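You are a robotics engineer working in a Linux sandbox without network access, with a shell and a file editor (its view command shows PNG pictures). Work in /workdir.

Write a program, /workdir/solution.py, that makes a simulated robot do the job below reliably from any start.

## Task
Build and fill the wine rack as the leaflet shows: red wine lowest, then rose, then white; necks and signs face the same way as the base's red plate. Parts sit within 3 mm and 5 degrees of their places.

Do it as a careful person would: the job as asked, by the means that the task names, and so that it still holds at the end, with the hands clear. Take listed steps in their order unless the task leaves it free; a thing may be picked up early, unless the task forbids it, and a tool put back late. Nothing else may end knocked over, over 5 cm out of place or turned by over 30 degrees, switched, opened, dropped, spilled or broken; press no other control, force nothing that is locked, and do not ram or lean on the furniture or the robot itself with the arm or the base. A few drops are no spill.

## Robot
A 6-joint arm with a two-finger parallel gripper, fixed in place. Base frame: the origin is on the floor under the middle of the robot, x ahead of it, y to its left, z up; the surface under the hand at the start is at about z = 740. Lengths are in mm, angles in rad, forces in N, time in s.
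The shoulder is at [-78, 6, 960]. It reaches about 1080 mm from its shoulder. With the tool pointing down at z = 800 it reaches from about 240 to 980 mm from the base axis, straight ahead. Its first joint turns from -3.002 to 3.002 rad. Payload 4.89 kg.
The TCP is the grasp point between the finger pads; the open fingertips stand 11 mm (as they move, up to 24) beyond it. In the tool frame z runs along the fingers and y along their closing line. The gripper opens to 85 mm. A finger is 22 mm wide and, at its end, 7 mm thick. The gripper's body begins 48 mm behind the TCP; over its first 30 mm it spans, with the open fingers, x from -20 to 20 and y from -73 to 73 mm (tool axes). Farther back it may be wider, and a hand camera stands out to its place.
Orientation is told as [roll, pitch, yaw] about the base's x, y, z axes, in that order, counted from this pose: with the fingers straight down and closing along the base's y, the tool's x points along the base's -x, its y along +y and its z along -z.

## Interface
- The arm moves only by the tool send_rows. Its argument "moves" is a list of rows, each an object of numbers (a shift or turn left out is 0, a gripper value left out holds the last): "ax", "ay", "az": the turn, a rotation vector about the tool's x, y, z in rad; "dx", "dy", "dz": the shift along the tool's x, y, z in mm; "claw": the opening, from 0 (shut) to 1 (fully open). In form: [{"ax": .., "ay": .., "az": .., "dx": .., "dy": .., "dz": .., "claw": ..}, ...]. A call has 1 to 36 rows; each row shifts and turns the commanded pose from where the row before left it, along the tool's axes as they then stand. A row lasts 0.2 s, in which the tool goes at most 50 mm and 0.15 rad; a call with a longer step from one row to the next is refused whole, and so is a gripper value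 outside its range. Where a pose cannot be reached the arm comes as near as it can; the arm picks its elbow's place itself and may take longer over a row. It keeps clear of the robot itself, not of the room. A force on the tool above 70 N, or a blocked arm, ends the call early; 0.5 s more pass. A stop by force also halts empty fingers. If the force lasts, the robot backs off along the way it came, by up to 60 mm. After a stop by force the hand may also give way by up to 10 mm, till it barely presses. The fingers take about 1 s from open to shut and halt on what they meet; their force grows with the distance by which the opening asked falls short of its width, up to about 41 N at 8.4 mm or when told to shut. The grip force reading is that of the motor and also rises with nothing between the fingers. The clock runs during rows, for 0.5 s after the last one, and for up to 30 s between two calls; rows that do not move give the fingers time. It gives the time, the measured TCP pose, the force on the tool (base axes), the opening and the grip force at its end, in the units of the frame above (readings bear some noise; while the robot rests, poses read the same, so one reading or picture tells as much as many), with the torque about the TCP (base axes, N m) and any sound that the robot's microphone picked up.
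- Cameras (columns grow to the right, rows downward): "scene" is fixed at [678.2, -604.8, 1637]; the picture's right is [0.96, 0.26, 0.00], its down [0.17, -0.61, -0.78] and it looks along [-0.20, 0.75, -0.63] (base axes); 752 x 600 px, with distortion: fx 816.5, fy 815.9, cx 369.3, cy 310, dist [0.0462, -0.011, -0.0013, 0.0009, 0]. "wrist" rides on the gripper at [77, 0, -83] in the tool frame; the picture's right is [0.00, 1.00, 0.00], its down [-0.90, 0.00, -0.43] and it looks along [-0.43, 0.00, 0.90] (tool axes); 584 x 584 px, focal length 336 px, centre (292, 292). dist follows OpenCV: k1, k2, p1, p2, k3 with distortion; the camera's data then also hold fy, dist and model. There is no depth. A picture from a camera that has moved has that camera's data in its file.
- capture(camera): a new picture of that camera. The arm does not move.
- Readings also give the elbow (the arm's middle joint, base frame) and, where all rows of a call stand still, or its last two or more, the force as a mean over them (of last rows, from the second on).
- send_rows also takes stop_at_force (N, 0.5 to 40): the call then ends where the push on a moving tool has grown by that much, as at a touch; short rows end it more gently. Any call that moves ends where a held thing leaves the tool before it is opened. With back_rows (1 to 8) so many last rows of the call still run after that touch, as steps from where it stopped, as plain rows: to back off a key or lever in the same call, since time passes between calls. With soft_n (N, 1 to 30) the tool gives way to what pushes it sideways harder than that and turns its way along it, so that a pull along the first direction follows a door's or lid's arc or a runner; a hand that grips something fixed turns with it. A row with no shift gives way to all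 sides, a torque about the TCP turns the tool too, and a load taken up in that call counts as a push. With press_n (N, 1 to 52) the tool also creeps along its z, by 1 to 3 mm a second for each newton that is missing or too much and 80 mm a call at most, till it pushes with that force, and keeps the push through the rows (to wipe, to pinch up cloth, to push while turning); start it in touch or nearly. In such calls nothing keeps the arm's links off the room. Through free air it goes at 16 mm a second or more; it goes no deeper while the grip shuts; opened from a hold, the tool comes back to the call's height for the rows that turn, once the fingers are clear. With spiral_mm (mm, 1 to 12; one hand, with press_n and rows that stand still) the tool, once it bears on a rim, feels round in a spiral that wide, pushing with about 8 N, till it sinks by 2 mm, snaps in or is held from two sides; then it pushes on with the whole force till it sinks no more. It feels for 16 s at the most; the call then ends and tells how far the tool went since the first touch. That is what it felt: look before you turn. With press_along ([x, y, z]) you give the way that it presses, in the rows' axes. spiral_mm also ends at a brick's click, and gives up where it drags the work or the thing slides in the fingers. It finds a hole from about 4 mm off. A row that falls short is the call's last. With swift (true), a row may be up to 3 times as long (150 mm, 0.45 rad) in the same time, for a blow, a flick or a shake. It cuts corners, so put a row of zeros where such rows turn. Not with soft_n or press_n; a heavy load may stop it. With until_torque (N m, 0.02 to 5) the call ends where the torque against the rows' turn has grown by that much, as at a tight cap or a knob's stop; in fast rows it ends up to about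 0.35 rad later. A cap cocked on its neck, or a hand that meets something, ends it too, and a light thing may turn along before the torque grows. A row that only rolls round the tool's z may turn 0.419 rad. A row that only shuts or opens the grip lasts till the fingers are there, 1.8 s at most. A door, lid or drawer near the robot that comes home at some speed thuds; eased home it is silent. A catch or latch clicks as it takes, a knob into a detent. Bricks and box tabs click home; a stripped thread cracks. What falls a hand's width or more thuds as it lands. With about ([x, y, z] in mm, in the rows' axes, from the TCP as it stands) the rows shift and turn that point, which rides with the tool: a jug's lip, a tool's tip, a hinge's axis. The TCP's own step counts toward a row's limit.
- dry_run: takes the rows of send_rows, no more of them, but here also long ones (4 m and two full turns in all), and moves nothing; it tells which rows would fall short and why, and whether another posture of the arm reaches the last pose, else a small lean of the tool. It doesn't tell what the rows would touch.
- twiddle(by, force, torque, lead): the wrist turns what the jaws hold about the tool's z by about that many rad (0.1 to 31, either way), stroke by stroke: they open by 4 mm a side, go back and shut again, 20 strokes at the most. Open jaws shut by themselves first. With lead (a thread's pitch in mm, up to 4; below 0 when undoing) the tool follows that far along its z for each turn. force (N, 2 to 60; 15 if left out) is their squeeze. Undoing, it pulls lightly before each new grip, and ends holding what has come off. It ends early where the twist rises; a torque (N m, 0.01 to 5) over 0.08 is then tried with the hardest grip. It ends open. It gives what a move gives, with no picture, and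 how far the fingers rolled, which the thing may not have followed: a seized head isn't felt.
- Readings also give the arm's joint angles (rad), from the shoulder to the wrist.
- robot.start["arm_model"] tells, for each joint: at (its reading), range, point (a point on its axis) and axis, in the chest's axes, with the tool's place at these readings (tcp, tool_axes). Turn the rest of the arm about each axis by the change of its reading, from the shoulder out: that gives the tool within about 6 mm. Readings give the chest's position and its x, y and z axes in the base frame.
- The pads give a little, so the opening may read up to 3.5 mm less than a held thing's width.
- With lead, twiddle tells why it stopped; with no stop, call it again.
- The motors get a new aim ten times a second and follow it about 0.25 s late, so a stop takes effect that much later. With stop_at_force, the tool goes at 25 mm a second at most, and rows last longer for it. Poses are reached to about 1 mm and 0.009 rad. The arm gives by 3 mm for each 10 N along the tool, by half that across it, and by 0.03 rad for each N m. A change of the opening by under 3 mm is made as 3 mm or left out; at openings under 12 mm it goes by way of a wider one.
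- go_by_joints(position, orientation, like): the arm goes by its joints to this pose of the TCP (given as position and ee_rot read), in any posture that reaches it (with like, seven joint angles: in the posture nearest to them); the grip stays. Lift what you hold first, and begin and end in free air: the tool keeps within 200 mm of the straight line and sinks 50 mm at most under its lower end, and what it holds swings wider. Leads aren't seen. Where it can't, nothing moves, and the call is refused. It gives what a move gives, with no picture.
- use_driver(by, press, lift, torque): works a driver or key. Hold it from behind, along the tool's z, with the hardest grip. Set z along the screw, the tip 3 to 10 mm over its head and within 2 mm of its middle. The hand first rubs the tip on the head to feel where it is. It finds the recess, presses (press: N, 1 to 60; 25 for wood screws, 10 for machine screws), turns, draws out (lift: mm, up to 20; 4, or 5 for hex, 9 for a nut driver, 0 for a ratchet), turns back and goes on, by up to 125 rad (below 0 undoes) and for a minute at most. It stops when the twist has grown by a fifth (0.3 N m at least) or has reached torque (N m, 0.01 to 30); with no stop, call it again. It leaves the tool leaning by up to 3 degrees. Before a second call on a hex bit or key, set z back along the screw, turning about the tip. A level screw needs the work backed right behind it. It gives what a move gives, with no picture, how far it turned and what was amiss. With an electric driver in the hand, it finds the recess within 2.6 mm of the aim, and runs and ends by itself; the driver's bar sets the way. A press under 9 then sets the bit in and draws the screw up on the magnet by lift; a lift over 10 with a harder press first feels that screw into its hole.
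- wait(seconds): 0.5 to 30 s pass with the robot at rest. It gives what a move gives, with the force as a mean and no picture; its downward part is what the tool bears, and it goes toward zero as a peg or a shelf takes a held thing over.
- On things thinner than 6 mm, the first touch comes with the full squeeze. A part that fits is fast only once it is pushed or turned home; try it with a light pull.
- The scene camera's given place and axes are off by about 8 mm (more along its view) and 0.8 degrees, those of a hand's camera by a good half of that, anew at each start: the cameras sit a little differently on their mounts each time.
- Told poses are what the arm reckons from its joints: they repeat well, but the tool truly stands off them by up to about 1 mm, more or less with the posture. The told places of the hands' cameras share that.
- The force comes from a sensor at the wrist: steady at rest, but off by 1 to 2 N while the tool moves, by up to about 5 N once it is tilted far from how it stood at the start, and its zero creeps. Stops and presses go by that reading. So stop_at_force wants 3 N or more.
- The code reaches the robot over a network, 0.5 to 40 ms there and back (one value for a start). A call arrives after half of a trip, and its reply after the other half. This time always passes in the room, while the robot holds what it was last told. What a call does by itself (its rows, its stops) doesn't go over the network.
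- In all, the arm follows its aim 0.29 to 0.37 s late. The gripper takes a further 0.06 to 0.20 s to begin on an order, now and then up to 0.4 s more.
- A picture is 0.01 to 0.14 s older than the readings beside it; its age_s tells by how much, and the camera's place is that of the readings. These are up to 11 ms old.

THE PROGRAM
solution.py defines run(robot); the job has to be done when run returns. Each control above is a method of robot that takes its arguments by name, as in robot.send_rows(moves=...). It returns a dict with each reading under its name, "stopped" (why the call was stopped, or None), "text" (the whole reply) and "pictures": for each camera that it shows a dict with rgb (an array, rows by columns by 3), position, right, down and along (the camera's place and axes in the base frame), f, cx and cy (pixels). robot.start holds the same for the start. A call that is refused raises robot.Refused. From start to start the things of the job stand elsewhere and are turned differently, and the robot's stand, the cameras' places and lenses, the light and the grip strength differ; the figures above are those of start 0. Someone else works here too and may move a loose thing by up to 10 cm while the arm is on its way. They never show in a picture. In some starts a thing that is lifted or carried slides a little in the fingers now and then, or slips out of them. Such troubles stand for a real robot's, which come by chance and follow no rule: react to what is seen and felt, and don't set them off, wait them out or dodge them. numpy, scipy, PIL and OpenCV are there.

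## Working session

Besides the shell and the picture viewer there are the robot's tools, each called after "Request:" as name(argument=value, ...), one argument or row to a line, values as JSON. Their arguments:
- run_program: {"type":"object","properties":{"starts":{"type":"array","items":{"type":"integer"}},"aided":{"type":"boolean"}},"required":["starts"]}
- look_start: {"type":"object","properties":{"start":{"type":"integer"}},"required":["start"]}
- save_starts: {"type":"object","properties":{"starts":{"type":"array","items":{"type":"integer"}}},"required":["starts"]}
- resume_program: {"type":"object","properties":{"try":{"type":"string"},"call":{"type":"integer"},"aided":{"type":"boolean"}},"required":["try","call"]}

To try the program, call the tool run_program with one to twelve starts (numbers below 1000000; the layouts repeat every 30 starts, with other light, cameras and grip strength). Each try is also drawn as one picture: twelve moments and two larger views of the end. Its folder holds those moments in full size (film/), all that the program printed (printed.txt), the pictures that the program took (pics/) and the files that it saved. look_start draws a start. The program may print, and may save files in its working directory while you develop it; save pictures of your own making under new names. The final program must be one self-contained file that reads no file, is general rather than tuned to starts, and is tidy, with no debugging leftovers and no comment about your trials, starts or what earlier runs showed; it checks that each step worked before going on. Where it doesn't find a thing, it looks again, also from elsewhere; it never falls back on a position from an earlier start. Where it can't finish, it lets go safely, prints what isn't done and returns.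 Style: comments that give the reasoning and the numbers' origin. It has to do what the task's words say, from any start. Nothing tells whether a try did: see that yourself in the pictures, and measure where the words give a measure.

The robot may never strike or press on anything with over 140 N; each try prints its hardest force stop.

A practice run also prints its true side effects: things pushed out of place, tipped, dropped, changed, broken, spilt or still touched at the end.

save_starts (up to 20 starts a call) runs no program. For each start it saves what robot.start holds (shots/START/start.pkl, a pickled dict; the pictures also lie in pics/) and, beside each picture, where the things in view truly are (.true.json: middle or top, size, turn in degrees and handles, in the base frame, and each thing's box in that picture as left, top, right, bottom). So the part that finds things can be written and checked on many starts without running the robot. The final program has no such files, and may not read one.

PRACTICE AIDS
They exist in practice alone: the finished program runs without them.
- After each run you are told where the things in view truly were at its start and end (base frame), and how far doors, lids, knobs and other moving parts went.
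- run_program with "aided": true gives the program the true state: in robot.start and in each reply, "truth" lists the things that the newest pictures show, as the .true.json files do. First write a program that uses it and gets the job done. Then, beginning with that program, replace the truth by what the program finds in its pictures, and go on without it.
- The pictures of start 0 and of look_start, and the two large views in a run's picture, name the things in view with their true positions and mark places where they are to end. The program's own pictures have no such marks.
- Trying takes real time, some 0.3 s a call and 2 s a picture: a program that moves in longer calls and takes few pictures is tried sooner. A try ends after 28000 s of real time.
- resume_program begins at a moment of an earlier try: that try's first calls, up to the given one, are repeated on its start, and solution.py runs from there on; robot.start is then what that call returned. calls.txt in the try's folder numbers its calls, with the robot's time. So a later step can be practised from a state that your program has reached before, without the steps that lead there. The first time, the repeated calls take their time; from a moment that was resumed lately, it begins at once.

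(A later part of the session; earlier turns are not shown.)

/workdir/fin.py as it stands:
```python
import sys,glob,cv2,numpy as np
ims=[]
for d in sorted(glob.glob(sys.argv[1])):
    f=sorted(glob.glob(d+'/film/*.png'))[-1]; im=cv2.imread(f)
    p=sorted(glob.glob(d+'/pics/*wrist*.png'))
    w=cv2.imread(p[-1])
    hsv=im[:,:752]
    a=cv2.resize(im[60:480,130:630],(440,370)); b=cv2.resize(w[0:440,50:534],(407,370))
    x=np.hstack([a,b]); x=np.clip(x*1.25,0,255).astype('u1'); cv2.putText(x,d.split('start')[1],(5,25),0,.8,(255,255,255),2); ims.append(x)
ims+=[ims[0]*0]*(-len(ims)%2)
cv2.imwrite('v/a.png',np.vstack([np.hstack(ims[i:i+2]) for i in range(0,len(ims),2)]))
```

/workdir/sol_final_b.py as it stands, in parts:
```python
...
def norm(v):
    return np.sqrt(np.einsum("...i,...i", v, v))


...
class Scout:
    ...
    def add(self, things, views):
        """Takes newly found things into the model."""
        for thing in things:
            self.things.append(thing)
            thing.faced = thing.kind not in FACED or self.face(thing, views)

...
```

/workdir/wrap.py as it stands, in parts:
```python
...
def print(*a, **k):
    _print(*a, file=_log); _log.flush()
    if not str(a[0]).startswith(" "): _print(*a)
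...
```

Request:
run_program(
  starts=[314,315,316,317,318,319,320,321,322,323,324,325],
)

```text
start 314: the program ran to its end; ended at 1066 s after 484 calls; force stops 0; side effects: none; picture: runs/031_start314/film.png
truly, at the start (base frame, mm): rack base middle [364.0, 500.0, 758.0], turned -38.0 degrees; dark neck rail middle [179.0, 697.0, 762.0], turned -49.0 degrees; oak bottle rail middle [96.0, 564.0, 758.0], turned -48.0 degrees; red wine quarter bottle middle [674.0, 648.0, 834.0], turned -85.0 degrees; red wine quarter bottle middle [726.0, 265.0, 834.0], turned -15.0 degrees; pale side board middle [491.0, 352.0, 773.0], turned 59.0 degrees; pale side board middle [491.0, 273.0, 773.0], turned 48.0 degrees; dark neck rail middle [185.0, 752.0, 762.0], turned 136.0 degrees; oak bottle rail middle [94.0, 648.0, 758.0], turned -49.0 degrees; rose wine quarter bottle middle [641.0, 401.0, 834.0], turned -176.0 degrees; rose wine quarter bottle middle [420.0, 689.0, 834.0], turned -22.0 degrees; pale side board middle [546.0, 256.0, 773.0], turned 53.0 degrees; pale side board middle [598.0, 238.0, 773.0], turned 43.0 degrees; dark neck rail middle [245.0, 762.0, 762.0], turned -45.0 degrees; oak bottle rail middle [139.0, 675.0, 758.0], turned -43.0 degrees; white wine quarter bottle middle [817.0, 422.0, 834.0], turned -169.0 degrees
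truly, at the end (base frame, mm): rack base middle [364.0, 500.0, 758.0], turned -38.0 degrees; dark neck rail middle [332.0, 457.0, 864.0], turned 142.0 degrees; oak bottle rail middle [400.0, 543.0, 860.0], turned 142.0 degrees; red wine quarter bottle middle [402.0, 483.0, 812.0], turned -38.0 degrees; red wine quarter bottle middle [338.0, 531.0, 812.0], turned 142.0 degrees; pale side board middle [293.0, 557.0, 899.0], turned 52.0 degrees; pale side board middle [438.0, 443.0, 899.0], turned 52.0 degrees; dark neck rail middle [331.0, 456.0, 942.0], turned -38.0 degrees; oak bottle rail middle [399.0, 544.0, 782.0], turned 142.0 degrees; rose wine quarter bottle middle [339.0, 531.0, 890.0], turned -38.0 degrees; rose wine quarter bottle middle [402.0, 482.0, 890.0], turned -38.0 degrees; pale side board middle [438.0, 443.0, 821.0], turned 52.0 degrees; pale side board middle [437.0, 442.0, 977.0], turned 52.0 degrees; dark neck rail middle [331.0, 457.0, 786.0], turned -38.0 degrees; oak bottle rail middle [399.0, 543.0, 938.0], turned 142.0 degrees; white wine quarter bottle middle [402.0, 481.0, 968.0], turned -38.0 degrees
The rack is built and filled.

start 315: the program ran to its end; ended at 862 s after 399 calls; force stops 0; side effects: none; picture: runs/031_start315/film.png
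truly, at the start (base frame, mm): rack base middle [417.0, 458.0, 758.0], turned 51.0 degrees; dark neck rail middle [230.0, 642.0, 762.0], turned -40.0 degrees; oak bottle rail middle [151.0, 538.0, 758.0], turned -35.0 degrees; red wine quarter bottle middle [713.0, 59.0, 834.0], turned -171.0 degrees; red wine quarter bottle middle [582.0, 593.0, 834.0], turned -131.0 degrees; pale side board middle [477.0, 289.0, 773.0], turned 54.0 degrees; pale side board middle [575.0, 291.0, 773.0], turned 53.0 degrees; dark neck rail middle [253.0, 682.0, 762.0], turned -46.0 degrees; oak bottle rail middle [110.0, 655.0, 758.0], turned -45.0 degrees; rose wine quarter bottle middle [910.0, 283.0, 834.0], turned 163.0 degrees; rose wine quarter bottle middle [745.0, 438.0, 834.0], turned -147.0 degrees; pale side board middle [570.0, 207.0, 773.0], turned 48.0 degrees; pale side board middle [627.0, 200.0, 773.0], turned 38.0 degrees; dark neck rail middle [280.0, 714.0, 762.0], turned -46.0 degrees; oak bottle rail middle [183.0, 629.0, 758.0], turned -45.0 degrees; white wine quarter bottle middle [713.0, 315.0, 834.0], turned -120.0 degrees
truly, at the end (base frame, mm): rack base middle [417.0, 458.0, 758.0], turned 51.0 degrees; dark neck rail middle [460.0, 423.0, 786.0], turned -129.0 degrees; oak bottle rail middle [374.0, 493.0, 782.0], turned -129.0 degrees; red wine quarter bottle middle [435.0, 495.0, 812.0], turned 51.0 degrees; red wine quarter bottle middle [385.0, 433.0, 812.0], turned 51.0 degrees; pale side board middle [360.0, 387.0, 899.0], turned -39.0 degrees; pale side board middle [359.0, 387.0, 821.0], turned -39.0 degrees; dark neck rail middle [460.0, 423.0, 942.0], turned -129.0 degrees; oak bottle rail middle [374.0, 493.0, 860.0], turned -129.0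 degrees; rose wine quarter bottle middle [385.0, 432.0, 890.0], turned 51.0 degrees; rose wine quarter bottle middle [435.0, 495.0, 890.0], turned -129.0 degrees; pale side board middle [475.0, 529.0, 899.0], turned 141.0 degrees; pale side board middle [475.0, 529.0, 821.0], turned 141.0 degrees; dark neck rail middle [460.0, 423.0, 864.0], turned -129.0 degrees; oak bottle rail middle [375.0, 492.0, 938.0], turned -129.0 degrees; white wine quarter bottle middle [436.0, 494.0, 968.0], turned -129.0 degrees
The rack is built and filled.

start 316: the program ran to its end; ended at 1062 s after 464 calls; force stops 0; side effects: none; picture: runs/031_start316/film.png
truly, at the start (base frame, mm): rack base middle [345.0, 586.0, 758.0], turned -135.0 degrees; dark neck rail middle [145.0, 743.0, 762.0], turned -44.0 degrees; oak bottle rail middle [116.0, 584.0, 758.0], turned -43.0 degrees; red wine quarter bottle middle [607.0, 578.0, 834.0], turned -78.0 degrees; red wine quarter bottle middle [703.0, 320.0, 834.0], turned 179.0 degrees; pale side board middle [442.0, 363.0, 773.0], turned 47.0 degrees; pale side board middle [502.0, 342.0, 773.0], turned 48.0 degrees; dark neck rail middle [189.0, 767.0, 762.0], turned -43.0 degrees; oak bottle rail middle [76.0, 675.0, 758.0], turned -44.0 degrees; rose wine quarter bottle middle [417.0, 442.0, 834.0], turned -150.0 degrees; rose wine quarter bottle middle [293.0, 390.0, 834.0], turned -128.0 degrees; pale side board middle [531.0, 304.0, 773.0], turned 44.0 degrees; pale side board middle [519.0, 242.0, 773.0], turned 44.0 degrees; dark neck rail middle [209.0, 805.0, 762.0], turned -44.0 degrees; oak bottle rail middle [96.0, 722.0, 758.0], turned -45.0 degrees; white wine quarter bottle middle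 [748.0, 155.0, 834.0], turned -170.0 degrees
truly, at the end (base frame, mm): rack base middle [345.0, 586.0, 758.0], turned -135.0 degrees; dark neck rail middle [306.0, 626.0, 786.0], turned -135.0 degrees; oak bottle rail middle [383.0, 548.0, 938.0], turned -135.0 degrees; red wine quarter bottle middle [323.0, 553.0, 812.0], turned -135.0 degrees; red wine quarter bottle middle [379.0, 609.0, 812.0], turned -135.0 degrees; pale side board middle [410.0, 651.0, 899.0], turned -45.0 degrees; pale side board middle [279.0, 522.0, 821.0], turned 135.0 degrees; dark neck rail middle [306.0, 626.0, 942.0], turned -136.0 degrees; oak bottle rail middle [384.0, 548.0, 860.0], turned -135.0 degrees; rose wine quarter bottle middle [322.0, 553.0, 890.0], turned -135.0 degrees; rose wine quarter bottle middle [379.0, 609.0, 890.0], turned -135.0 degrees; pale side board middle [410.0, 651.0, 977.0], turned -46.0 degrees; pale side board middle [280.0, 522.0, 977.0], turned 135.0 degrees; dark neck rail middle [307.0, 625.0, 864.0], turned -135.0 degrees; oak bottle rail middle [384.0, 548.0, 782.0], turned -135.0 degrees; white wine quarter bottle middle [379.0, 609.0, 968.0], turned 44.0 degrees
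Setback: the arm was stopped: stopped in row 7: the held thing left the tool; the commanded pose is now the measured one.
The black sign has slipped out.
The rack is built and filled.

start 317: the program ran to its end; ended at 901 s after 418 calls; force stops 0; side effects: none; picture: runs/031_start317/film.png
truly, at the start (base frame, mm): rack base middle [369.0, 478.0, 758.0], turned 40.0 degrees; dark neck rail middle [150.0, 666.0, 762.0], turned -42.0 degrees; oak bottle rail middle [49.0, 538.0, 758.0], turned -40.0 degrees; red wine quarter bottle middle [760.0, 207.0, 834.0], turned 29.0 degrees; red wine quarter bottle middle [819.0, 459.0, 834.0], turned -130.0 degrees; pale side board middle [442.0, 243.0, 773.0], turned 30.0 degrees; pale side board middle [508.0, 215.0, 773.0], turned 54.0 degrees; dark neck rail middle [215.0, 659.0, 762.0], turned -46.0 degrees; oak bottle rail middle [114.0, 577.0, 758.0], turned -44.0 degrees; rose wine quarter bottle middle [524.0, 589.0, 834.0], turned -84.0 degrees; rose wine quarter bottle middle [563.0, 361.0, 834.0], turned 166.0 degrees; pale side board middle [564.0, 197.0, 773.0], turned 40.0 degrees; pale side board middle [572.0, 144.0, 773.0], turned 45.0 degrees; dark neck rail middle [229.0, 718.0, 762.0], turned -44.0 degrees; oak bottle rail middle [127.0, 625.0, 758.0], turned -47.0 degrees; white wine quarter bottle middle [841.0, 105.0, 834.0], turned -97.0 degrees
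truly, at the end (base frame, mm): rack base middle [369.0, 478.0, 758.0], turned 40.0 degrees; dark neck rail middle [404.0, 436.0, 864.0], turned -140.0 degrees; oak bottle rail middle [334.0, 520.0, 782.0], turned -140.0 degrees; red wine quarter bottle middle [395.0, 510.0, 812.0], turned -140.0 degrees; red wine quarter bottle middle [333.0, 459.0, 812.0], turned 40.0 degrees; pale side board middle [440.0, 537.0, 899.0], turned 129.0 degrees; pale side board middle [298.0, 419.0, 821.0], turned 130.0 degrees; dark neck rail middle [404.0, 436.0, 942.0], turned -140.0 degrees; oak bottle rail middle [334.0, 521.0, 938.0], turned -140.0 degrees; rose wine quarter bottle middle [395.0, 510.0, 890.0], turned 40.0 degrees; rose wine quarter bottle middle [334.0, 459.0, 890.0], turned -140.0 degrees; pale side board middle [298.0, 419.0, 899.0], turned 130.0 degrees; pale side board middle [298.0, 420.0, 977.0], turned -51.0 degrees; dark neck rail middle [404.0, 436.0, 786.0], turned -140.0 degrees; oak bottle rail middle [334.0, 521.0, 860.0], turned -140.0 degrees; white wine quarter bottle middle [395.0, 510.0, 968.0], turned -140.0 degrees
The rack is built and filled.

start 318: the program ran to its end; ended at 889 s after 404 calls; force stops 0; side effects: none; picture: runs/031_start318/film.png
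truly, at the start (base frame, mm): rack base middle [529.0, 496.0, 758.0], turned -30.0 degrees; dark neck rail middle [317.0, 718.0, 762.0], turned -46.0 degrees; oak bottle rail middle [229.0, 591.0, 758.0], turned -42.0 degrees; red wine quarter bottle middle [711.0, 395.0, 834.0], turned -42.0 degrees; red wine quarter bottle middle [860.0, 100.0, 834.0], turned 141.0 degrees; pale side board middle [603.0, 316.0, 773.0], turned 39.0 degrees; pale side board middle [623.0, 270.0, 773.0], turned 47.0 degrees; dark neck rail middle [348.0, 749.0, 762.0], turned -45.0 degrees; oak bottle rail middle [232.0, 647.0, 758.0], turned -47.0 degrees; rose wine quarter bottle middle [752.0, 607.0, 834.0], turned -70.0 degrees; rose wine quarter bottle middle [590.0, 686.0, 834.0], turned -164.0 degrees; pale side board middle [670.0, 260.0, 773.0], turned 41.0 degrees; pale side board middle [737.0, 248.0, 773.0], turned 39.0 degrees; dark neck rail middle [373.0, 783.0, 762.0], turned -43.0 degrees; oak bottle rail middle [272.0, 676.0, 758.0], turned -45.0 degrees; white wine quarter bottle middle [984.0, 446.0, 834.0], turned -146.0 degrees
truly, at the end (base frame, mm): rack base middle [529.0, 496.0, 758.0], turned -30.0 degrees; dark neck rail middle [503.0, 448.0, 786.0], turned -30.0 degrees; oak bottle rail middle [557.0, 543.0, 938.0], turned 151.0 degrees; red wine quarter bottle middle [499.0, 522.0, 812.0], turned -30.0 degrees; red wine quarter bottle middle [569.0, 483.0, 812.0], turned -30.0 degrees; pale side board middle [450.0, 541.0, 899.0], turned 61.0 degrees; pale side board middle [450.0, 541.0, 977.0], turned 61.0 degrees; dark neck rail middle [502.0, 448.0, 864.0], turned 150.0 degrees; oak bottle rail middle [557.0, 543.0, 860.0], turned 150.0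 degrees; rose wine quarter bottle middle [568.0, 482.0, 890.0], turned 150.0 degrees; rose wine quarter bottle middle [498.0, 522.0, 890.0], turned 150.0 degrees; pale side board middle [610.0, 450.0, 977.0], turned -119.0 degrees; pale side board middle [610.0, 450.0, 821.0], turned 60.0 degrees; dark neck rail middle [503.0, 447.0, 942.0], turned 151.0 degrees; oak bottle rail middle [557.0, 543.0, 782.0], turned 150.0 degrees; white wine quarter bottle middle [499.0, 522.0, 968.0], turned -28.0 degrees
The rack is built and filled.

start 319: the program ran to its end; ended at 1547 s after 766 calls; force stops 0; side effects: none; picture: runs/031_start319/film.png
truly, at the start (base frame, mm): rack base middle [417.0, 445.0, 758.0], turned -45.0 degrees; dark neck rail middle [171.0, 625.0, 762.0], turned -45.0 degrees; oak bottle rail middle [250.0, 373.0, 758.0], turned 150.0 degrees; red wine quarter bottle middle [789.0, 505.0, 834.0], turned 174.0 degrees; red wine quarter bottle middle [913.0, 316.0, 834.0], turned -160.0 degrees; pale side board middle [467.0, 256.0, 773.0], turned 40.0 degrees; pale side board middle [498.0, 223.0, 773.0], turned 41.0 degrees; dark neck rail middle [206.0, 664.0, 762.0], turned -54.0 degrees; oak bottle rail middle [82.0, 597.0, 758.0], turned 140.0 degrees; rose wine quarter bottle middle [668.0, -7.0, 834.0], turned 74.0 degrees; rose wine quarter bottle middle [609.0, 355.0, 834.0], turned -38.0 degrees; pale side board middle [568.0, 217.0, 773.0], turned 47.0 degrees; pale side board middle [560.0, 127.0, 773.0], turned 47.0 degrees; dark neck rail middle [551.0, 598.0, 762.0], turned 131.0 degrees; oak bottle rail middle [148.0, 593.0, 758.0], turned -45.0 degrees; white wine quarter bottle middle [698.0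, 205.0, 834.0], turned 77.0 degrees
truly, at the end (base frame, mm): rack base middle [417.0, 446.0, 758.0], turned -45.0 degrees; dark neck rail middle [380.0, 408.0, 942.0], turned -45.0 degrees; oak bottle rail middle [456.0, 485.0, 782.0], turned 135.0 degrees; red wine quarter bottle middle [395.0, 480.0, 812.0], turned 135.0 degrees; red wine quarter bottle middle [451.0, 423.0, 812.0], turned 135.0 degrees; pale side board middle [353.0, 511.0, 899.0], turned 45.0 degrees; pale side board middle [483.0, 382.0, 899.0], turned 45.0 degrees; dark neck rail middle [379.0, 408.0, 864.0], turned -45.0 degrees; oak bottle rail middle [457.0, 486.0, 860.0], turned 135.0 degrees; rose wine quarter bottle middle [396.0, 481.0, 890.0], turned -45.0 degrees; rose wine quarter bottle middle [452.0, 424.0, 890.0], turned -45.0 degrees; pale side board middle [483.0, 381.0, 821.0], turned 45.0 degrees; pale side board middle [353.0, 511.0, 977.0], turned 45.0 degrees; dark neck rail middle [379.0, 407.0, 786.0], turned 135.0 degrees; oak bottle rail middle [457.0, 486.0, 938.0], turned -45.0 degrees; white wine quarter bottle middle [452.0, 424.0, 968.0], turned -44.0 degrees
The red wine does not sit well.
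The rose wine does not sit well.
The rose wine does not sit well.
The rose wine does not sit well.
The red sign does not sit well.
Setback: the red sign is not where it was.
The rack is built and filled.

start 320: the program ran to its end; ended at 877 s after 406 calls; force stops 0; side effects: none; picture: runs/031_start320/film.png
truly, at the start (base frame, mm): rack base middle [445.0, 403.0, 758.0], turned -178.0 degrees; dark neck rail middle [249.0, 631.0, 762.0], turned -49.0 degrees; oak bottle rail middle [141.0, 530.0, 758.0], turned -52.0 degrees; red wine quarter bottle middle [760.0, 400.0, 834.0], turned 158.0 degrees; red wine quarter bottle middle [895.0, 399.0, 834.0], turned 85.0 degrees; pale side board middle [553.0, 238.0, 773.0], turned 45.0 degrees; pale side board middle [592.0, 223.0, 773.0], turned 48.0 degrees; dark neck rail middle [278.0, 665.0, 762.0], turned -43.0 degrees; oak bottle rail middle [177.0, 578.0, 758.0], turned -42.0 degrees; rose wine quarter bottle middle [737.0, 248.0, 834.0], turned -111.0 degrees; rose wine quarter bottle middle [845.0, 71.0, 834.0], turned -177.0 degrees; pale side board middle [606.0, 179.0, 773.0], turned 45.0 degrees; pale side board middle [633.0, 142.0, 773.0], turned 40.0 degrees; dark neck rail middle [324.0, 694.0, 762.0], turned -41.0 degrees; oak bottle rail middle [224.0, 588.0, 758.0], turned -46.0 degrees; white wine quarter bottle middle [899.0, 173.0, 834.0], turned -154.0 degrees
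truly, at the end (base frame, mm): rack base middle [446.0, 403.0, 758.0], turned -178.0 degrees; dark neck rail middle [444.0, 458.0, 786.0], turned -178.0 degrees; oak bottle rail middle [448.0, 349.0, 782.0], turned -178.0 degrees; red wine quarter bottle middle [486.0, 396.0, 812.0], turned -178.0 degrees; red wine quarter bottle middle [406.0, 394.0, 812.0], turned -178.0 degrees; pale side board middle [355.0, 401.0, 899.0], turned -88.0 degrees; pale side board middle [539.0, 405.0, 977.0], turned 91.0 degrees; dark neck rail middle [445.0, 459.0, 864.0], turned -178.0 degrees; oak bottle rail middle [449.0, 349.0, 860.0], turned -178.0 degrees; rose wine quarter bottle middle [407.0, 394.0, 890.0], turned -178.0 degrees; rose wine quarter bottle middle [487.0, 396.0, 890.0], turned -178.0 degrees; pale side board middle [356.0, 401.0, 977.0], turned -89.0 degrees; pale side board middle [539.0, 406.0, 899.0], turned -88.0 degrees; dark neck rail middle [446.0, 459.0, 942.0], turned -179.0 degrees; oak bottle rail middle [449.0, 349.0, 938.0], turned -179.0 degrees; white wine quarter bottle middle [488.0, 396.0, 968.0], turned 1.0 degrees
The rack is built and filled.

start 321: the program ran to its end; ended at 1078 s after 507 calls; force stops 0; side effects: none; picture: runs/031_start321/film.png
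truly, at the start (base frame, mm): rack base middle [506.0, 343.0, 758.0], turned -121.0 degrees; dark neck rail middle [280.0, 610.0, 762.0], turned -43.0 degrees; oak bottle rail middle [180.0, 493.0, 758.0], turned -52.0 degrees; red wine quarter bottle middle [810.0, -18.0, 834.0], turned -46.0 degrees; red wine quarter bottle middle [834.0, 238.0, 834.0], turned 57.0 degrees; pale side board middle [601.0, 220.0, 773.0], turned 45.0 degrees; pale side board middle [600.0, 154.0, 773.0], turned 43.0 degrees; dark neck rail middle [319.0, 623.0, 762.0], turned -45.0 degrees; oak bottle rail middle [244.0, 512.0, 758.0], turned -43.0 degrees; rose wine quarter bottle middle [982.0, 298.0, 834.0], turned 157.0 degrees; rose wine quarter bottle middle [871.0, 469.0, 834.0], turned 25.0 degrees; pale side board middle [666.0, 161.0, 773.0], turned 44.0 degrees; pale side board middle [680.0, 121.0, 773.0], turned 45.0 degrees; dark neck rail middle [357.0, 683.0, 762.0], turned -45.0 degrees; oak bottle rail middle [256.0, 571.0, 758.0], turned -40.0 degrees; white wine quarter bottle middle [869.0, 138.0, 834.0], turned 61.0 degrees
truly, at the end (base frame, mm): rack base middle [506.0, 343.0, 758.0], turned -121.0 degrees; dark neck rail middle [459.0, 372.0, 942.0], turned -121.0 degrees; oak bottle rail middle [553.0, 315.0, 860.0], turned 59.0 degrees; red wine quarter bottle middle [534.0, 373.0, 812.0], turned 59.0 degrees; red wine quarter bottle middle [492.0, 305.0, 812.0], turned -121.0 degrees; pale side board middle [459.0, 264.0, 977.0], turned -31.0 degrees; pale side board middle [554.0, 422.0, 899.0], turned -31.0 degrees; dark neck rail middle [460.0, 371.0, 864.0], turned -121.0 degrees; oak bottle rail middle [553.0, 315.0, 782.0], turned -121.0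 degrees; rose wine quarter bottle middle [493.0, 305.0, 890.0], turned -121.0 degrees; rose wine quarter bottle middle [535.0, 373.0, 890.0], turned 59.0 degrees; pale side board middle [554.0, 422.0, 977.0], turned -31.0 degrees; pale side board middle [459.0, 264.0, 899.0], turned 149.0 degrees; dark neck rail middle [459.0, 371.0, 786.0], turned -121.0 degrees; oak bottle rail middle [554.0, 315.0, 938.0], turned 59.0 degrees; white wine quarter bottle middle [493.0, 305.0, 968.0], turned 61.0 degrees
Setback: the arm was stopped: stopped in row 8: the held thing left the tool; the commanded pose is now the measured one.
The dark rail has slipped out.
Setback: the arm was stopped: stopped in row 10: the held thing left the tool; the commanded pose is now the measured one.
The side board has slipped out.
Setback: the arm was stopped: stopped in row 6: the held thing left the tool; the commanded pose is now the measured one.
The side board has slipped out.
Setback: the arm was stopped: stopped in row 7: the held thing left the tool; the commanded pose is now the measured one.
The oak rail has slipped out.
The rack is built and filled.

start 322: the program ran to its end; ended at 907 s after 421 calls; force stops 0; side effects: none; picture: runs/031_start322/film.png
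truly, at the start (base frame, mm): rack base middle [431.0, 425.0, 758.0], turned -39.0 degrees; dark neck rail middle [186.0, 608.0, 762.0], turned -42.0 degrees; oak bottle rail middle [103.0, 526.0, 758.0], turned -45.0 degrees; red wine quarter bottle middle [360.0, 279.0, 834.0], turned 64.0 degrees; red wine quarter bottle middle [819.0, 453.0, 834.0], turned 87.0 degrees; pale side board middle [551.0, 308.0, 773.0], turned 42.0 degrees; pale side board middle [585.0, 235.0, 773.0], turned 51.0 degrees; dark neck rail middle [228.0, 626.0, 762.0], turned -47.0 degrees; oak bottle rail middle [195.0, 482.0, 758.0], turned -45.0 degrees; rose wine quarter bottle middle [692.0, -53.0, 834.0], turned -100.0 degrees; rose wine quarter bottle middle [570.0, 555.0, 834.0], turned -46.0 degrees; pale side board middle [553.0, 129.0, 773.0], turned 52.0 degrees; pale side board middle [635.0, 135.0, 773.0], turned 44.0 degrees; dark neck rail middle [268.0, 653.0, 762.0], turned -43.0 degrees; oak bottle rail middle [183.0, 558.0, 758.0], turned -45.0 degrees; white wine quarter bottle middle [678.0, 486.0, 834.0], turned -85.0 degrees
truly, at the end (base frame, mm): rack base middle [431.0, 425.0, 758.0], turned -39.0 degrees; dark neck rail middle [396.0, 382.0, 864.0], turned -40.0 degrees; oak bottle rail middle [466.0, 467.0, 860.0], turned -39.0 degrees; red wine quarter bottle middle [467.0, 406.0, 812.0], turned 141.0 degrees; red wine quarter bottle middle [405.0, 456.0, 812.0], turned -40.0 degrees; pale side board middle [360.0, 483.0, 899.0], turned -130.0 degrees; pale side board middle [502.0, 367.0, 899.0], turned 51.0 degrees; dark neck rail middle [397.0, 383.0, 942.0], turned -39.0 degrees; oak bottle rail middle [466.0, 468.0, 938.0], turned -39.0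 degrees; rose wine quarter bottle middle [467.0, 406.0, 890.0], turned 141.0 degrees; rose wine quarter bottle middle [406.0, 457.0, 890.0], turned -40.0 degrees; pale side board middle [502.0, 367.0, 821.0], turned 51.0 degrees; pale side board middle [360.0, 484.0, 977.0], turned 51.0 degrees; dark neck rail middle [396.0, 383.0, 786.0], turned 140.0 degrees; oak bottle rail middle [466.0, 468.0, 782.0], turned 140.0 degrees; white wine quarter bottle middle [406.0, 457.0, 968.0], turned -39.0 degrees
The rack is built and filled.

start 323: the program ran to its end; ended at 1035 s after 463 calls; force stops 0; side effects: none; picture: runs/031_start323/film.png
truly, at the start (base frame, mm): rack base middle [473.0, 515.0, 758.0], turned 28.0 degrees; dark neck rail middle [246.0, 692.0, 762.0], turned -45.0 degrees; oak bottle rail middle [165.0, 582.0, 758.0], turned -48.0 degrees; red wine quarter bottle middle [898.0, 512.0, 834.0], turned -117.0 degrees; red wine quarter bottle middle [921.0, 389.0, 834.0], turned -95.0 degrees; pale side board middle [518.0, 313.0, 773.0], turned 66.0 degrees; pale side board middle [570.0, 266.0, 773.0], turned 48.0 degrees; dark neck rail middle [477.0, 832.0, 762.0], turned -44.0 degrees; oak bottle rail middle [118.0, 703.0, 758.0], turned 134.0 degrees; rose wine quarter bottle middle [654.0, 452.0, 834.0], turned 35.0 degrees; rose wine quarter bottle middle [725.0, 558.0, 834.0], turned 148.0 degrees; pale side board middle [615.0, 253.0, 773.0], turned 50.0 degrees; pale side board middle [689.0, 256.0, 773.0], turned 41.0 degrees; dark neck rail middle [242.0, 774.0, 762.0], turned 126.0 degrees; oak bottle rail middle [219.0, 664.0, 758.0], turned -45.0 degrees; white wine quarter bottle middle [804.0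, 433.0, 834.0], turned 167.0 degrees
truly, at the end (base frame, mm): rack base middle [473.0, 515.0, 758.0], turned 28.0 degrees; dark neck rail middle [500.0, 467.0, 864.0], turned 28.0 degrees; oak bottle rail middle [448.0, 563.0, 782.0], turned -152.0 degrees; red wine quarter bottle middle [434.0, 504.0, 812.0], turned 28.0 degrees; red wine quarter bottle middle [505.0, 542.0, 812.0], turned -152.0 degrees; pale side board middle [555.0, 559.0, 821.0], turned -62.0 degrees; pale side board middle [555.0, 558.0, 899.0], turned -62.0 degrees; dark neck rail middle [500.0, 467.0, 942.0], turned -152.0 degrees; oak bottle rail middle [448.0, 564.0, 860.0], turned 28.0 degrees; rose wine quarter bottle middle [505.0, 542.0, 890.0], turned -152.0 degrees; rose wine quarter bottle middle [434.0, 504.0, 890.0], turned 28.0 degrees; pale side board middle [393.0, 471.0, 899.0], turned -62.0 degrees; pale side board middle [555.0, 558.0, 977.0], turned 118.0 degrees; dark neck rail middle [500.0, 467.0, 786.0], turned 28.0 degrees; oak bottle rail middle [448.0, 564.0, 938.0], turned -152.0 degrees; white wine quarter bottle middle [505.0, 541.0, 968.0], turned 28.0 degrees
Setback: the arm was stopped: stopped in row 13: the held thing left the tool; the commanded pose is now the measured one.
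The side board has slipped out.
The rack is built and filled.

start 324: the program ran to its end; ended at 931 s after 428 calls; force stops 0; side effects: none; picture: runs/031_start324/film.png
truly, at the start (base frame, mm): rack base middle [622.0, 546.0, 758.0], turned 48.0 degrees; dark neck rail middle [306.0, 642.0, 762.0], turned -65.0 degrees; oak bottle rail middle [254.0, 576.0, 758.0], turned -45.0 degrees; red wine quarter bottle middle [997.0, 196.0, 834.0], turned 170.0 degrees; red wine quarter bottle middle [910.0, 82.0, 834.0], turned -54.0 degrees; pale side board middle [635.0, 254.0, 773.0], turned 44.0 degrees; pale side board middle [670.0, 222.0, 773.0], turned 46.0 degrees; dark neck rail middle [365.0, 729.0, 762.0], turned -43.0 degrees; oak bottle rail middle [494.0, 371.0, 758.0], turned -71.0 degrees; rose wine quarter bottle middle [840.0, 402.0, 834.0], turned -1.0 degrees; rose wine quarter bottle middle [784.0, 472.0, 834.0], turned 101.0 degrees; pale side board middle [716.0, 211.0, 773.0], turned 49.0 degrees; pale side board middle [740.0, 165.0, 773.0], turned 40.0 degrees; dark neck rail middle [455.0, 556.0, 762.0], turned -137.0 degrees; oak bottle rail middle [160.0, 605.0, 758.0], turned 136.0 degrees; white wine quarter bottle middle [1028.0, 376.0, 834.0], turned 166.0 degrees
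truly, at the end (base frame, mm): rack base middle [628.0, 521.0, 758.0], turned 48.0 degrees; dark neck rail middle [669.0, 484.0, 864.0], turned -132.0 degrees; oak bottle rail middle [587.0, 558.0, 938.0], turned -132.0 degrees; red wine quarter bottle middle [595.0, 498.0, 812.0], turned 48.0 degrees; red wine quarter bottle middle [649.0, 557.0, 812.0], turned -132.0 degrees; pale side board middle [690.0, 589.0, 821.0], turned 138.0 degrees; pale side board middle [566.0, 453.0, 821.0], turned 138.0 degrees; dark neck rail middle [669.0, 484.0, 786.0], turned -132.0 degrees; oak bottle rail middle [587.0, 558.0, 782.0], turned -132.0 degrees; rose wine quarter bottle middle [595.0, 497.0, 890.0], turned -132.0 degrees; rose wine quarter bottle middle [649.0, 556.0, 890.0], turned 48.0 degrees; pale side board middle [690.0, 589.0, 899.0], turned -42.0 degrees; pale side board middle [566.0, 453.0, 977.0], turned 138.0 degrees; dark neck rail middle [669.0, 484.0, 942.0], turned -132.0 degrees; oak bottle rail middle [588.0, 558.0, 860.0], turned 48.0 degrees; white wine quarter bottle middle [595.0, 497.0, 968.0], turned 48.0 degrees
The rack is built and filled.

start 325: the program ran to its end; ended at 1046 s after 482 calls; force stops 0; side effects: none; picture: runs/031_start325/film.png
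truly, at the start (base frame, mm): rack base middle [437.0, 315.0, 758.0], turned -35.0 degrees; dark neck rail middle [251.0, 553.0, 762.0], turned -44.0 degrees; oak bottle rail middle [146.0, 468.0, 758.0], turned -42.0 degrees; red wine quarter bottle middle [787.0, 369.0, 834.0], turned -112.0 degrees; red wine quarter bottle middle [844.0, 247.0, 834.0], turned -105.0 degrees; pale side board middle [559.0, 170.0, 773.0], turned 45.0 degrees; pale side board middle [567.0, 129.0, 773.0], turned 42.0 degrees; dark neck rail middle [302.0, 578.0, 762.0], turned -44.0 degrees; oak bottle rail middle [210.0, 473.0, 758.0], turned -41.0 degrees; rose wine quarter bottle middle [893.0, 170.0, 834.0], turned -126.0 degrees; rose wine quarter bottle middle [663.0, 332.0, 834.0], turned -109.0 degrees; pale side board middle [642.0, 146.0, 773.0], turned 43.0 degrees; pale side board middle [655.0, 96.0, 773.0], turned 47.0 degrees; dark neck rail middle [316.0, 620.0, 762.0], turned -45.0 degrees; oak bottle rail middle [219.0, 523.0, 758.0], turned -45.0 degrees; white wine quarter bottle middle [722.0, 265.0, 834.0], turned -166.0 degrees
truly, at the end (base frame, mm): rack base middle [437.0, 315.0, 758.0], turned -35.0 degrees; dark neck rail middle [405.0, 270.0, 786.0], turned 145.0 degrees; oak bottle rail middle [468.0, 360.0, 782.0], turned 145.0 degrees; red wine quarter bottle middle [409.0, 344.0, 812.0], turned -35.0 degrees; red wine quarter bottle middle [474.0, 298.0, 812.0], turned 145.0 degrees; pale side board middle [513.0, 262.0, 977.0], turned -125.0 degrees; pale side board middle [362.0, 368.0, 977.0], turned -125.0 degrees; dark neck rail middle [406.0, 270.0, 942.0], turned 145.0 degrees; oak bottle rail middle [469.0, 360.0, 938.0], turned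 145.0 degrees; rose wine quarter bottle middle [409.0, 345.0, 890.0], turned 145.0 degrees; rose wine quarter bottle middle [475.0, 300.0, 890.0], turned -35.0 degrees; pale side board middle [362.0, 368.0, 899.0], turned 55.0 degrees; pale side board middle [513.0, 263.0, 899.0], turned 55.0 degrees; dark neck rail middle [406.0, 270.0, 864.0], turned 145.0 degrees; oak bottle rail middle [469.0, 361.0, 860.0], turned 145.0 degrees; white wine quarter bottle middle [408.0, 343.0, 968.0], turned 131.0 degrees
Setback: the arm was stopped: stopped in row 7: the held thing left the tool; the commanded pose is now the measured one.
The side board has slipped out.
Setback: the arm was stopped: stopped in row 5: the held thing left the tool; the commanded pose is now the measured one.
The rose wine has slipped out.
The rack is built and filled.
```

```bash
cd /workdir; grep -l "truly" -r runs/031_start319 2>/dev/null; ls runs/031_start319; cat > chk.py <<'EOF'
import numpy as np
D={314:"364 500 -38|d 332 457 864,o 400 543 860,w 402 483 812,w 338 531 812,s 293 557 899,s 438 443 899,d 331 456 942,o 399 544 782,w 339 531 890,w 402 482 890,s 438 443 821,s 437 442 977,d 331 457 786,o 399 543 938,w 402 481 968",
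315:"417 458 51|d 460 423 786,o 374 493 782,w 435 495 812,w 385 433 812,s 360 387 899,s 359 387 821,d 460 423 942,o 374 493 860,w 385 432 890,w 435 495 890,s 475 529 899,s 475 529 821,d 460 423 864,o 375 492 938,w 436 494 968",
316:"345 586 -135|d 306 626 786,o 383 548 938,w 323 553 812,w 379 609 812,s 410 651 899,s 279 522 821,d 306 626 942,o 384 548 860,w 322 553 890,w 379 609 890,s 410 651 977,s 280 522 977,d 307 625 864,o 384 548 782,w 379 609 968",
317:"369 478 40|d 404 436 864,o 334 520 782,w 395 510 812,w 333 459 812,s 440 537 899,s 298 419 821,d 404 436 942,o 334 521 938,w 395 510 890,w 334 459 890,s 298 419 899,s 298 420 977,d 404 436 786,o 334 521 860,w 395 510 968",
318:"529 496 -30|d 503 448 786,o 557 543 938,w 499 522 812,w 569 483 812,s 450 541 899,s 450 541 977,d 502 448 864,o 557 543 860,w 568 482 890,w 498 522 890,s 610 450 977,s 610 450 821,d 503 447 942,o 557 543 782,w 499 522 968",
319:"417 446 -45|d 380 408 942,o 456 485 782,w 395 480 812,w 451 423 812,s 353 511 899,s 483 382 899,d 379 408 864,o 457 486 860,w 396 481 890,w 452 424 890,s 483 381 821,s 353 511 977,d 379 407 786,o 457 486 938,w 452 424 968",
320:"446 403 -178|d 444 458 786,o 448 349 782,w 486 396 812,w 406 394 812,s 355 401 899,s 539 405 977,d 445 459 864,o 449 349 860,w 407 394 890,w 487 396 890,s 356 401 977,s 539 406 899,d 446 459 942,o 449 349 938,w 488 396 968",
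321:"506 343 -121|d 459 372 942,o 553 315 860,w 534 373 812,w 492 305 812,s 459 264 977,s 554 422 899,d 460 371 864,o 553 315 782,w 493 305 890,w 535 373 890,s 554 422 977,s 459 264 899,d 459 371 786,o 554 315 938,w 493 305 968",
322:"431 425 -39|d 396 382 864,o 466 467 860,w 467 406 812,w 405 456 812,s 360 483 899,s 502 367 899,d 397 383 942,o 466 468 938,w 467 406 890,w 406 457 890,s 502 367 821,s 360 484 977,d 396 383 786,o 466 468 782,w 406 457 968",
323:"473 515 28|d 500 467 864,o 448 563 782,w 434 504 812,w 505 542 812,s 555 559 821,s 555 558 899,d 500 467 942,o 448 564 860,w 505 542 890,w 434 504 890,s 393 471 899,s 555 558 977,d 500 467 786,o 448 564 938,w 505 541 968",
324:"628 521 48|d 669 484 864,o 587 558 938,w 595 498 812,w 649 557 812,s 690 589 821,s 566 453 821,d 669 484 786,o 587 558 782,w 595 497 890,w 649 556 890,s 690 589 899,s 566 453 977,d 669 484 942,o 588 558 860,w 595 497 968",
325:"437 315 -35|d 405 270 786,o 468 360 782,w 409 344 812,w 474 298 812,s 513 262 977,s 362 368 977,d 406 270 942,o 469 360 938,w 409 345 890,w 475 300 890,s 362 368 899,s 513 263 899,d 406 270 864,o 469 361 860,w 408 343 968"}
P={'d':[(0,-55,786)],'o':[(0,55,782)],'w':[(40,8,812),(-40,8,812)],'s':[(92,0,821),(-92,0,821)]}
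for s,t in D.items():
    b,r=t.split('|'); x,y,a=map(float,b.split()); c,n=np.cos(np.radians(a)),np.sin(np.radians(a)); e=[]
    for it in r.split(','):
        k,*v=it.split(); v=np.array(v,float); l=np.array([c*(v[0]-x)+n*(v[1]-y),-n*(v[0]-x)+c*(v[1]-y),v[2]])
        e.append((min(np.linalg.norm(l-np.add(p,(0,0,78*j))) for p in P[k] for j in range(3)),it))
    print(s,round(max(e)[0],1),max(e)[1])
EOF
python chk.py; python fin.py 'runs/031*'
```

```text
runs/031_start319/solution.py
calls.txt
film
film.png
pics
printed.txt
solution.py
314 2.2 o 400 543 860
315 1.3 w 435 495 890
316 1.4 s 279 522 821
317 1.3 s 298 420 977
318 2.0 d 503 447 942
319 2.1 d 380 408 942
320 2.3 s 356 401 977
321 1.6 w 535 373 890
322 1.2 w 406 457 968
323 1.5 s 393 471 899
324 1.4 w 595 498 812
325 1.7 w 408 343 968
```

View /workdir/v/a.png

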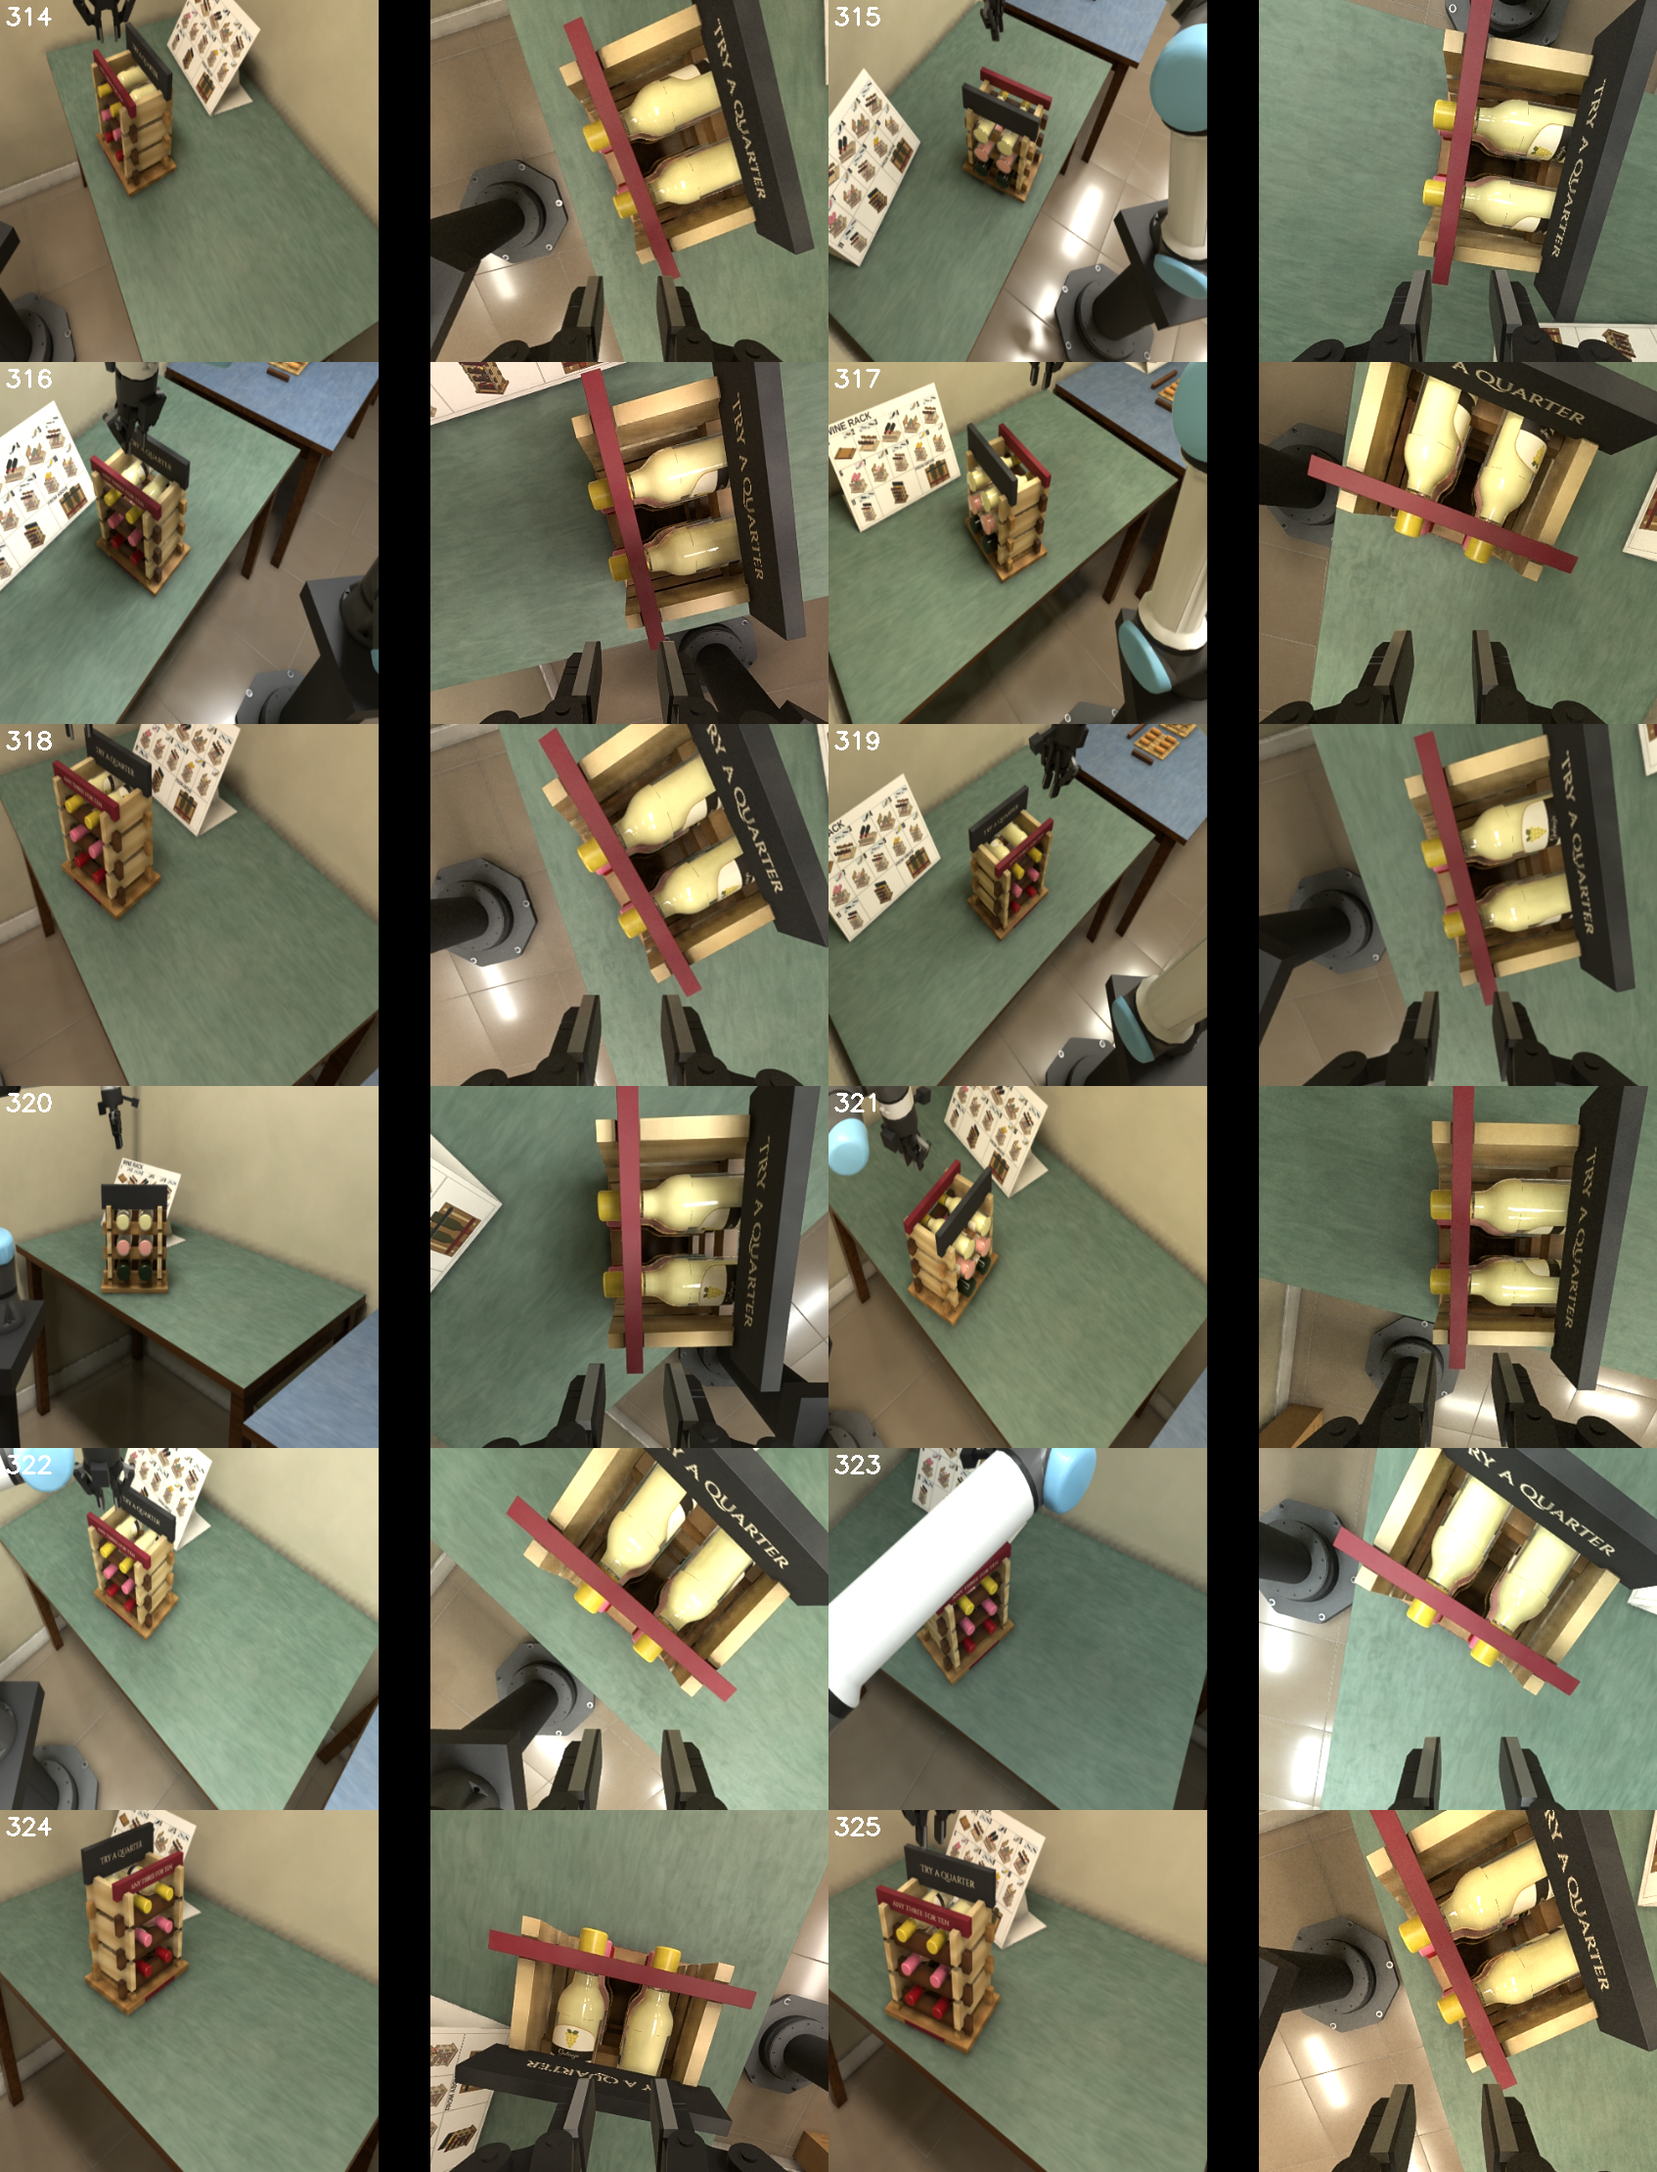

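```bash
cd /workdir && d=runs/031_start319; head -3 $d/calls.txt | cut -c1-200; ls $d/pics | grep png | tail -3; ls $d/pics | grep -c png; python - <<'EOF'
import glob,cv2,numpy as np
P=sorted(glob.glob('/workdir/runs/031_start319/pics/*wrist*.png'))
sel=[P[-k] for k in (100,96,92,88,84,80,70,50,40,30,24,20,16,12,9,7,5,4,3,1)]
ims=[]
for p in sel:
    im=cv2.resize(np.clip(cv2.imread(p)*1.3,0,255).astype('u1'),(300,300),interpolation=cv2.INTER_AREA); cv2.putText(im,p.split('/')[-1][:3],(5,22),0,.7,(255,255,255),2); ims.append(im)
cv2.imwrite('/workdir/v/a.png',np.vstack([np.hstack(ims[i:i+5]) for i in range(0,20,5)]))
EOF
```

```text
1 2.2 s send_rows
2 2.2 s capture
3 5.0 s send_rows
816_wrist.png
818_wrist.png
824_wrist.png
239
```

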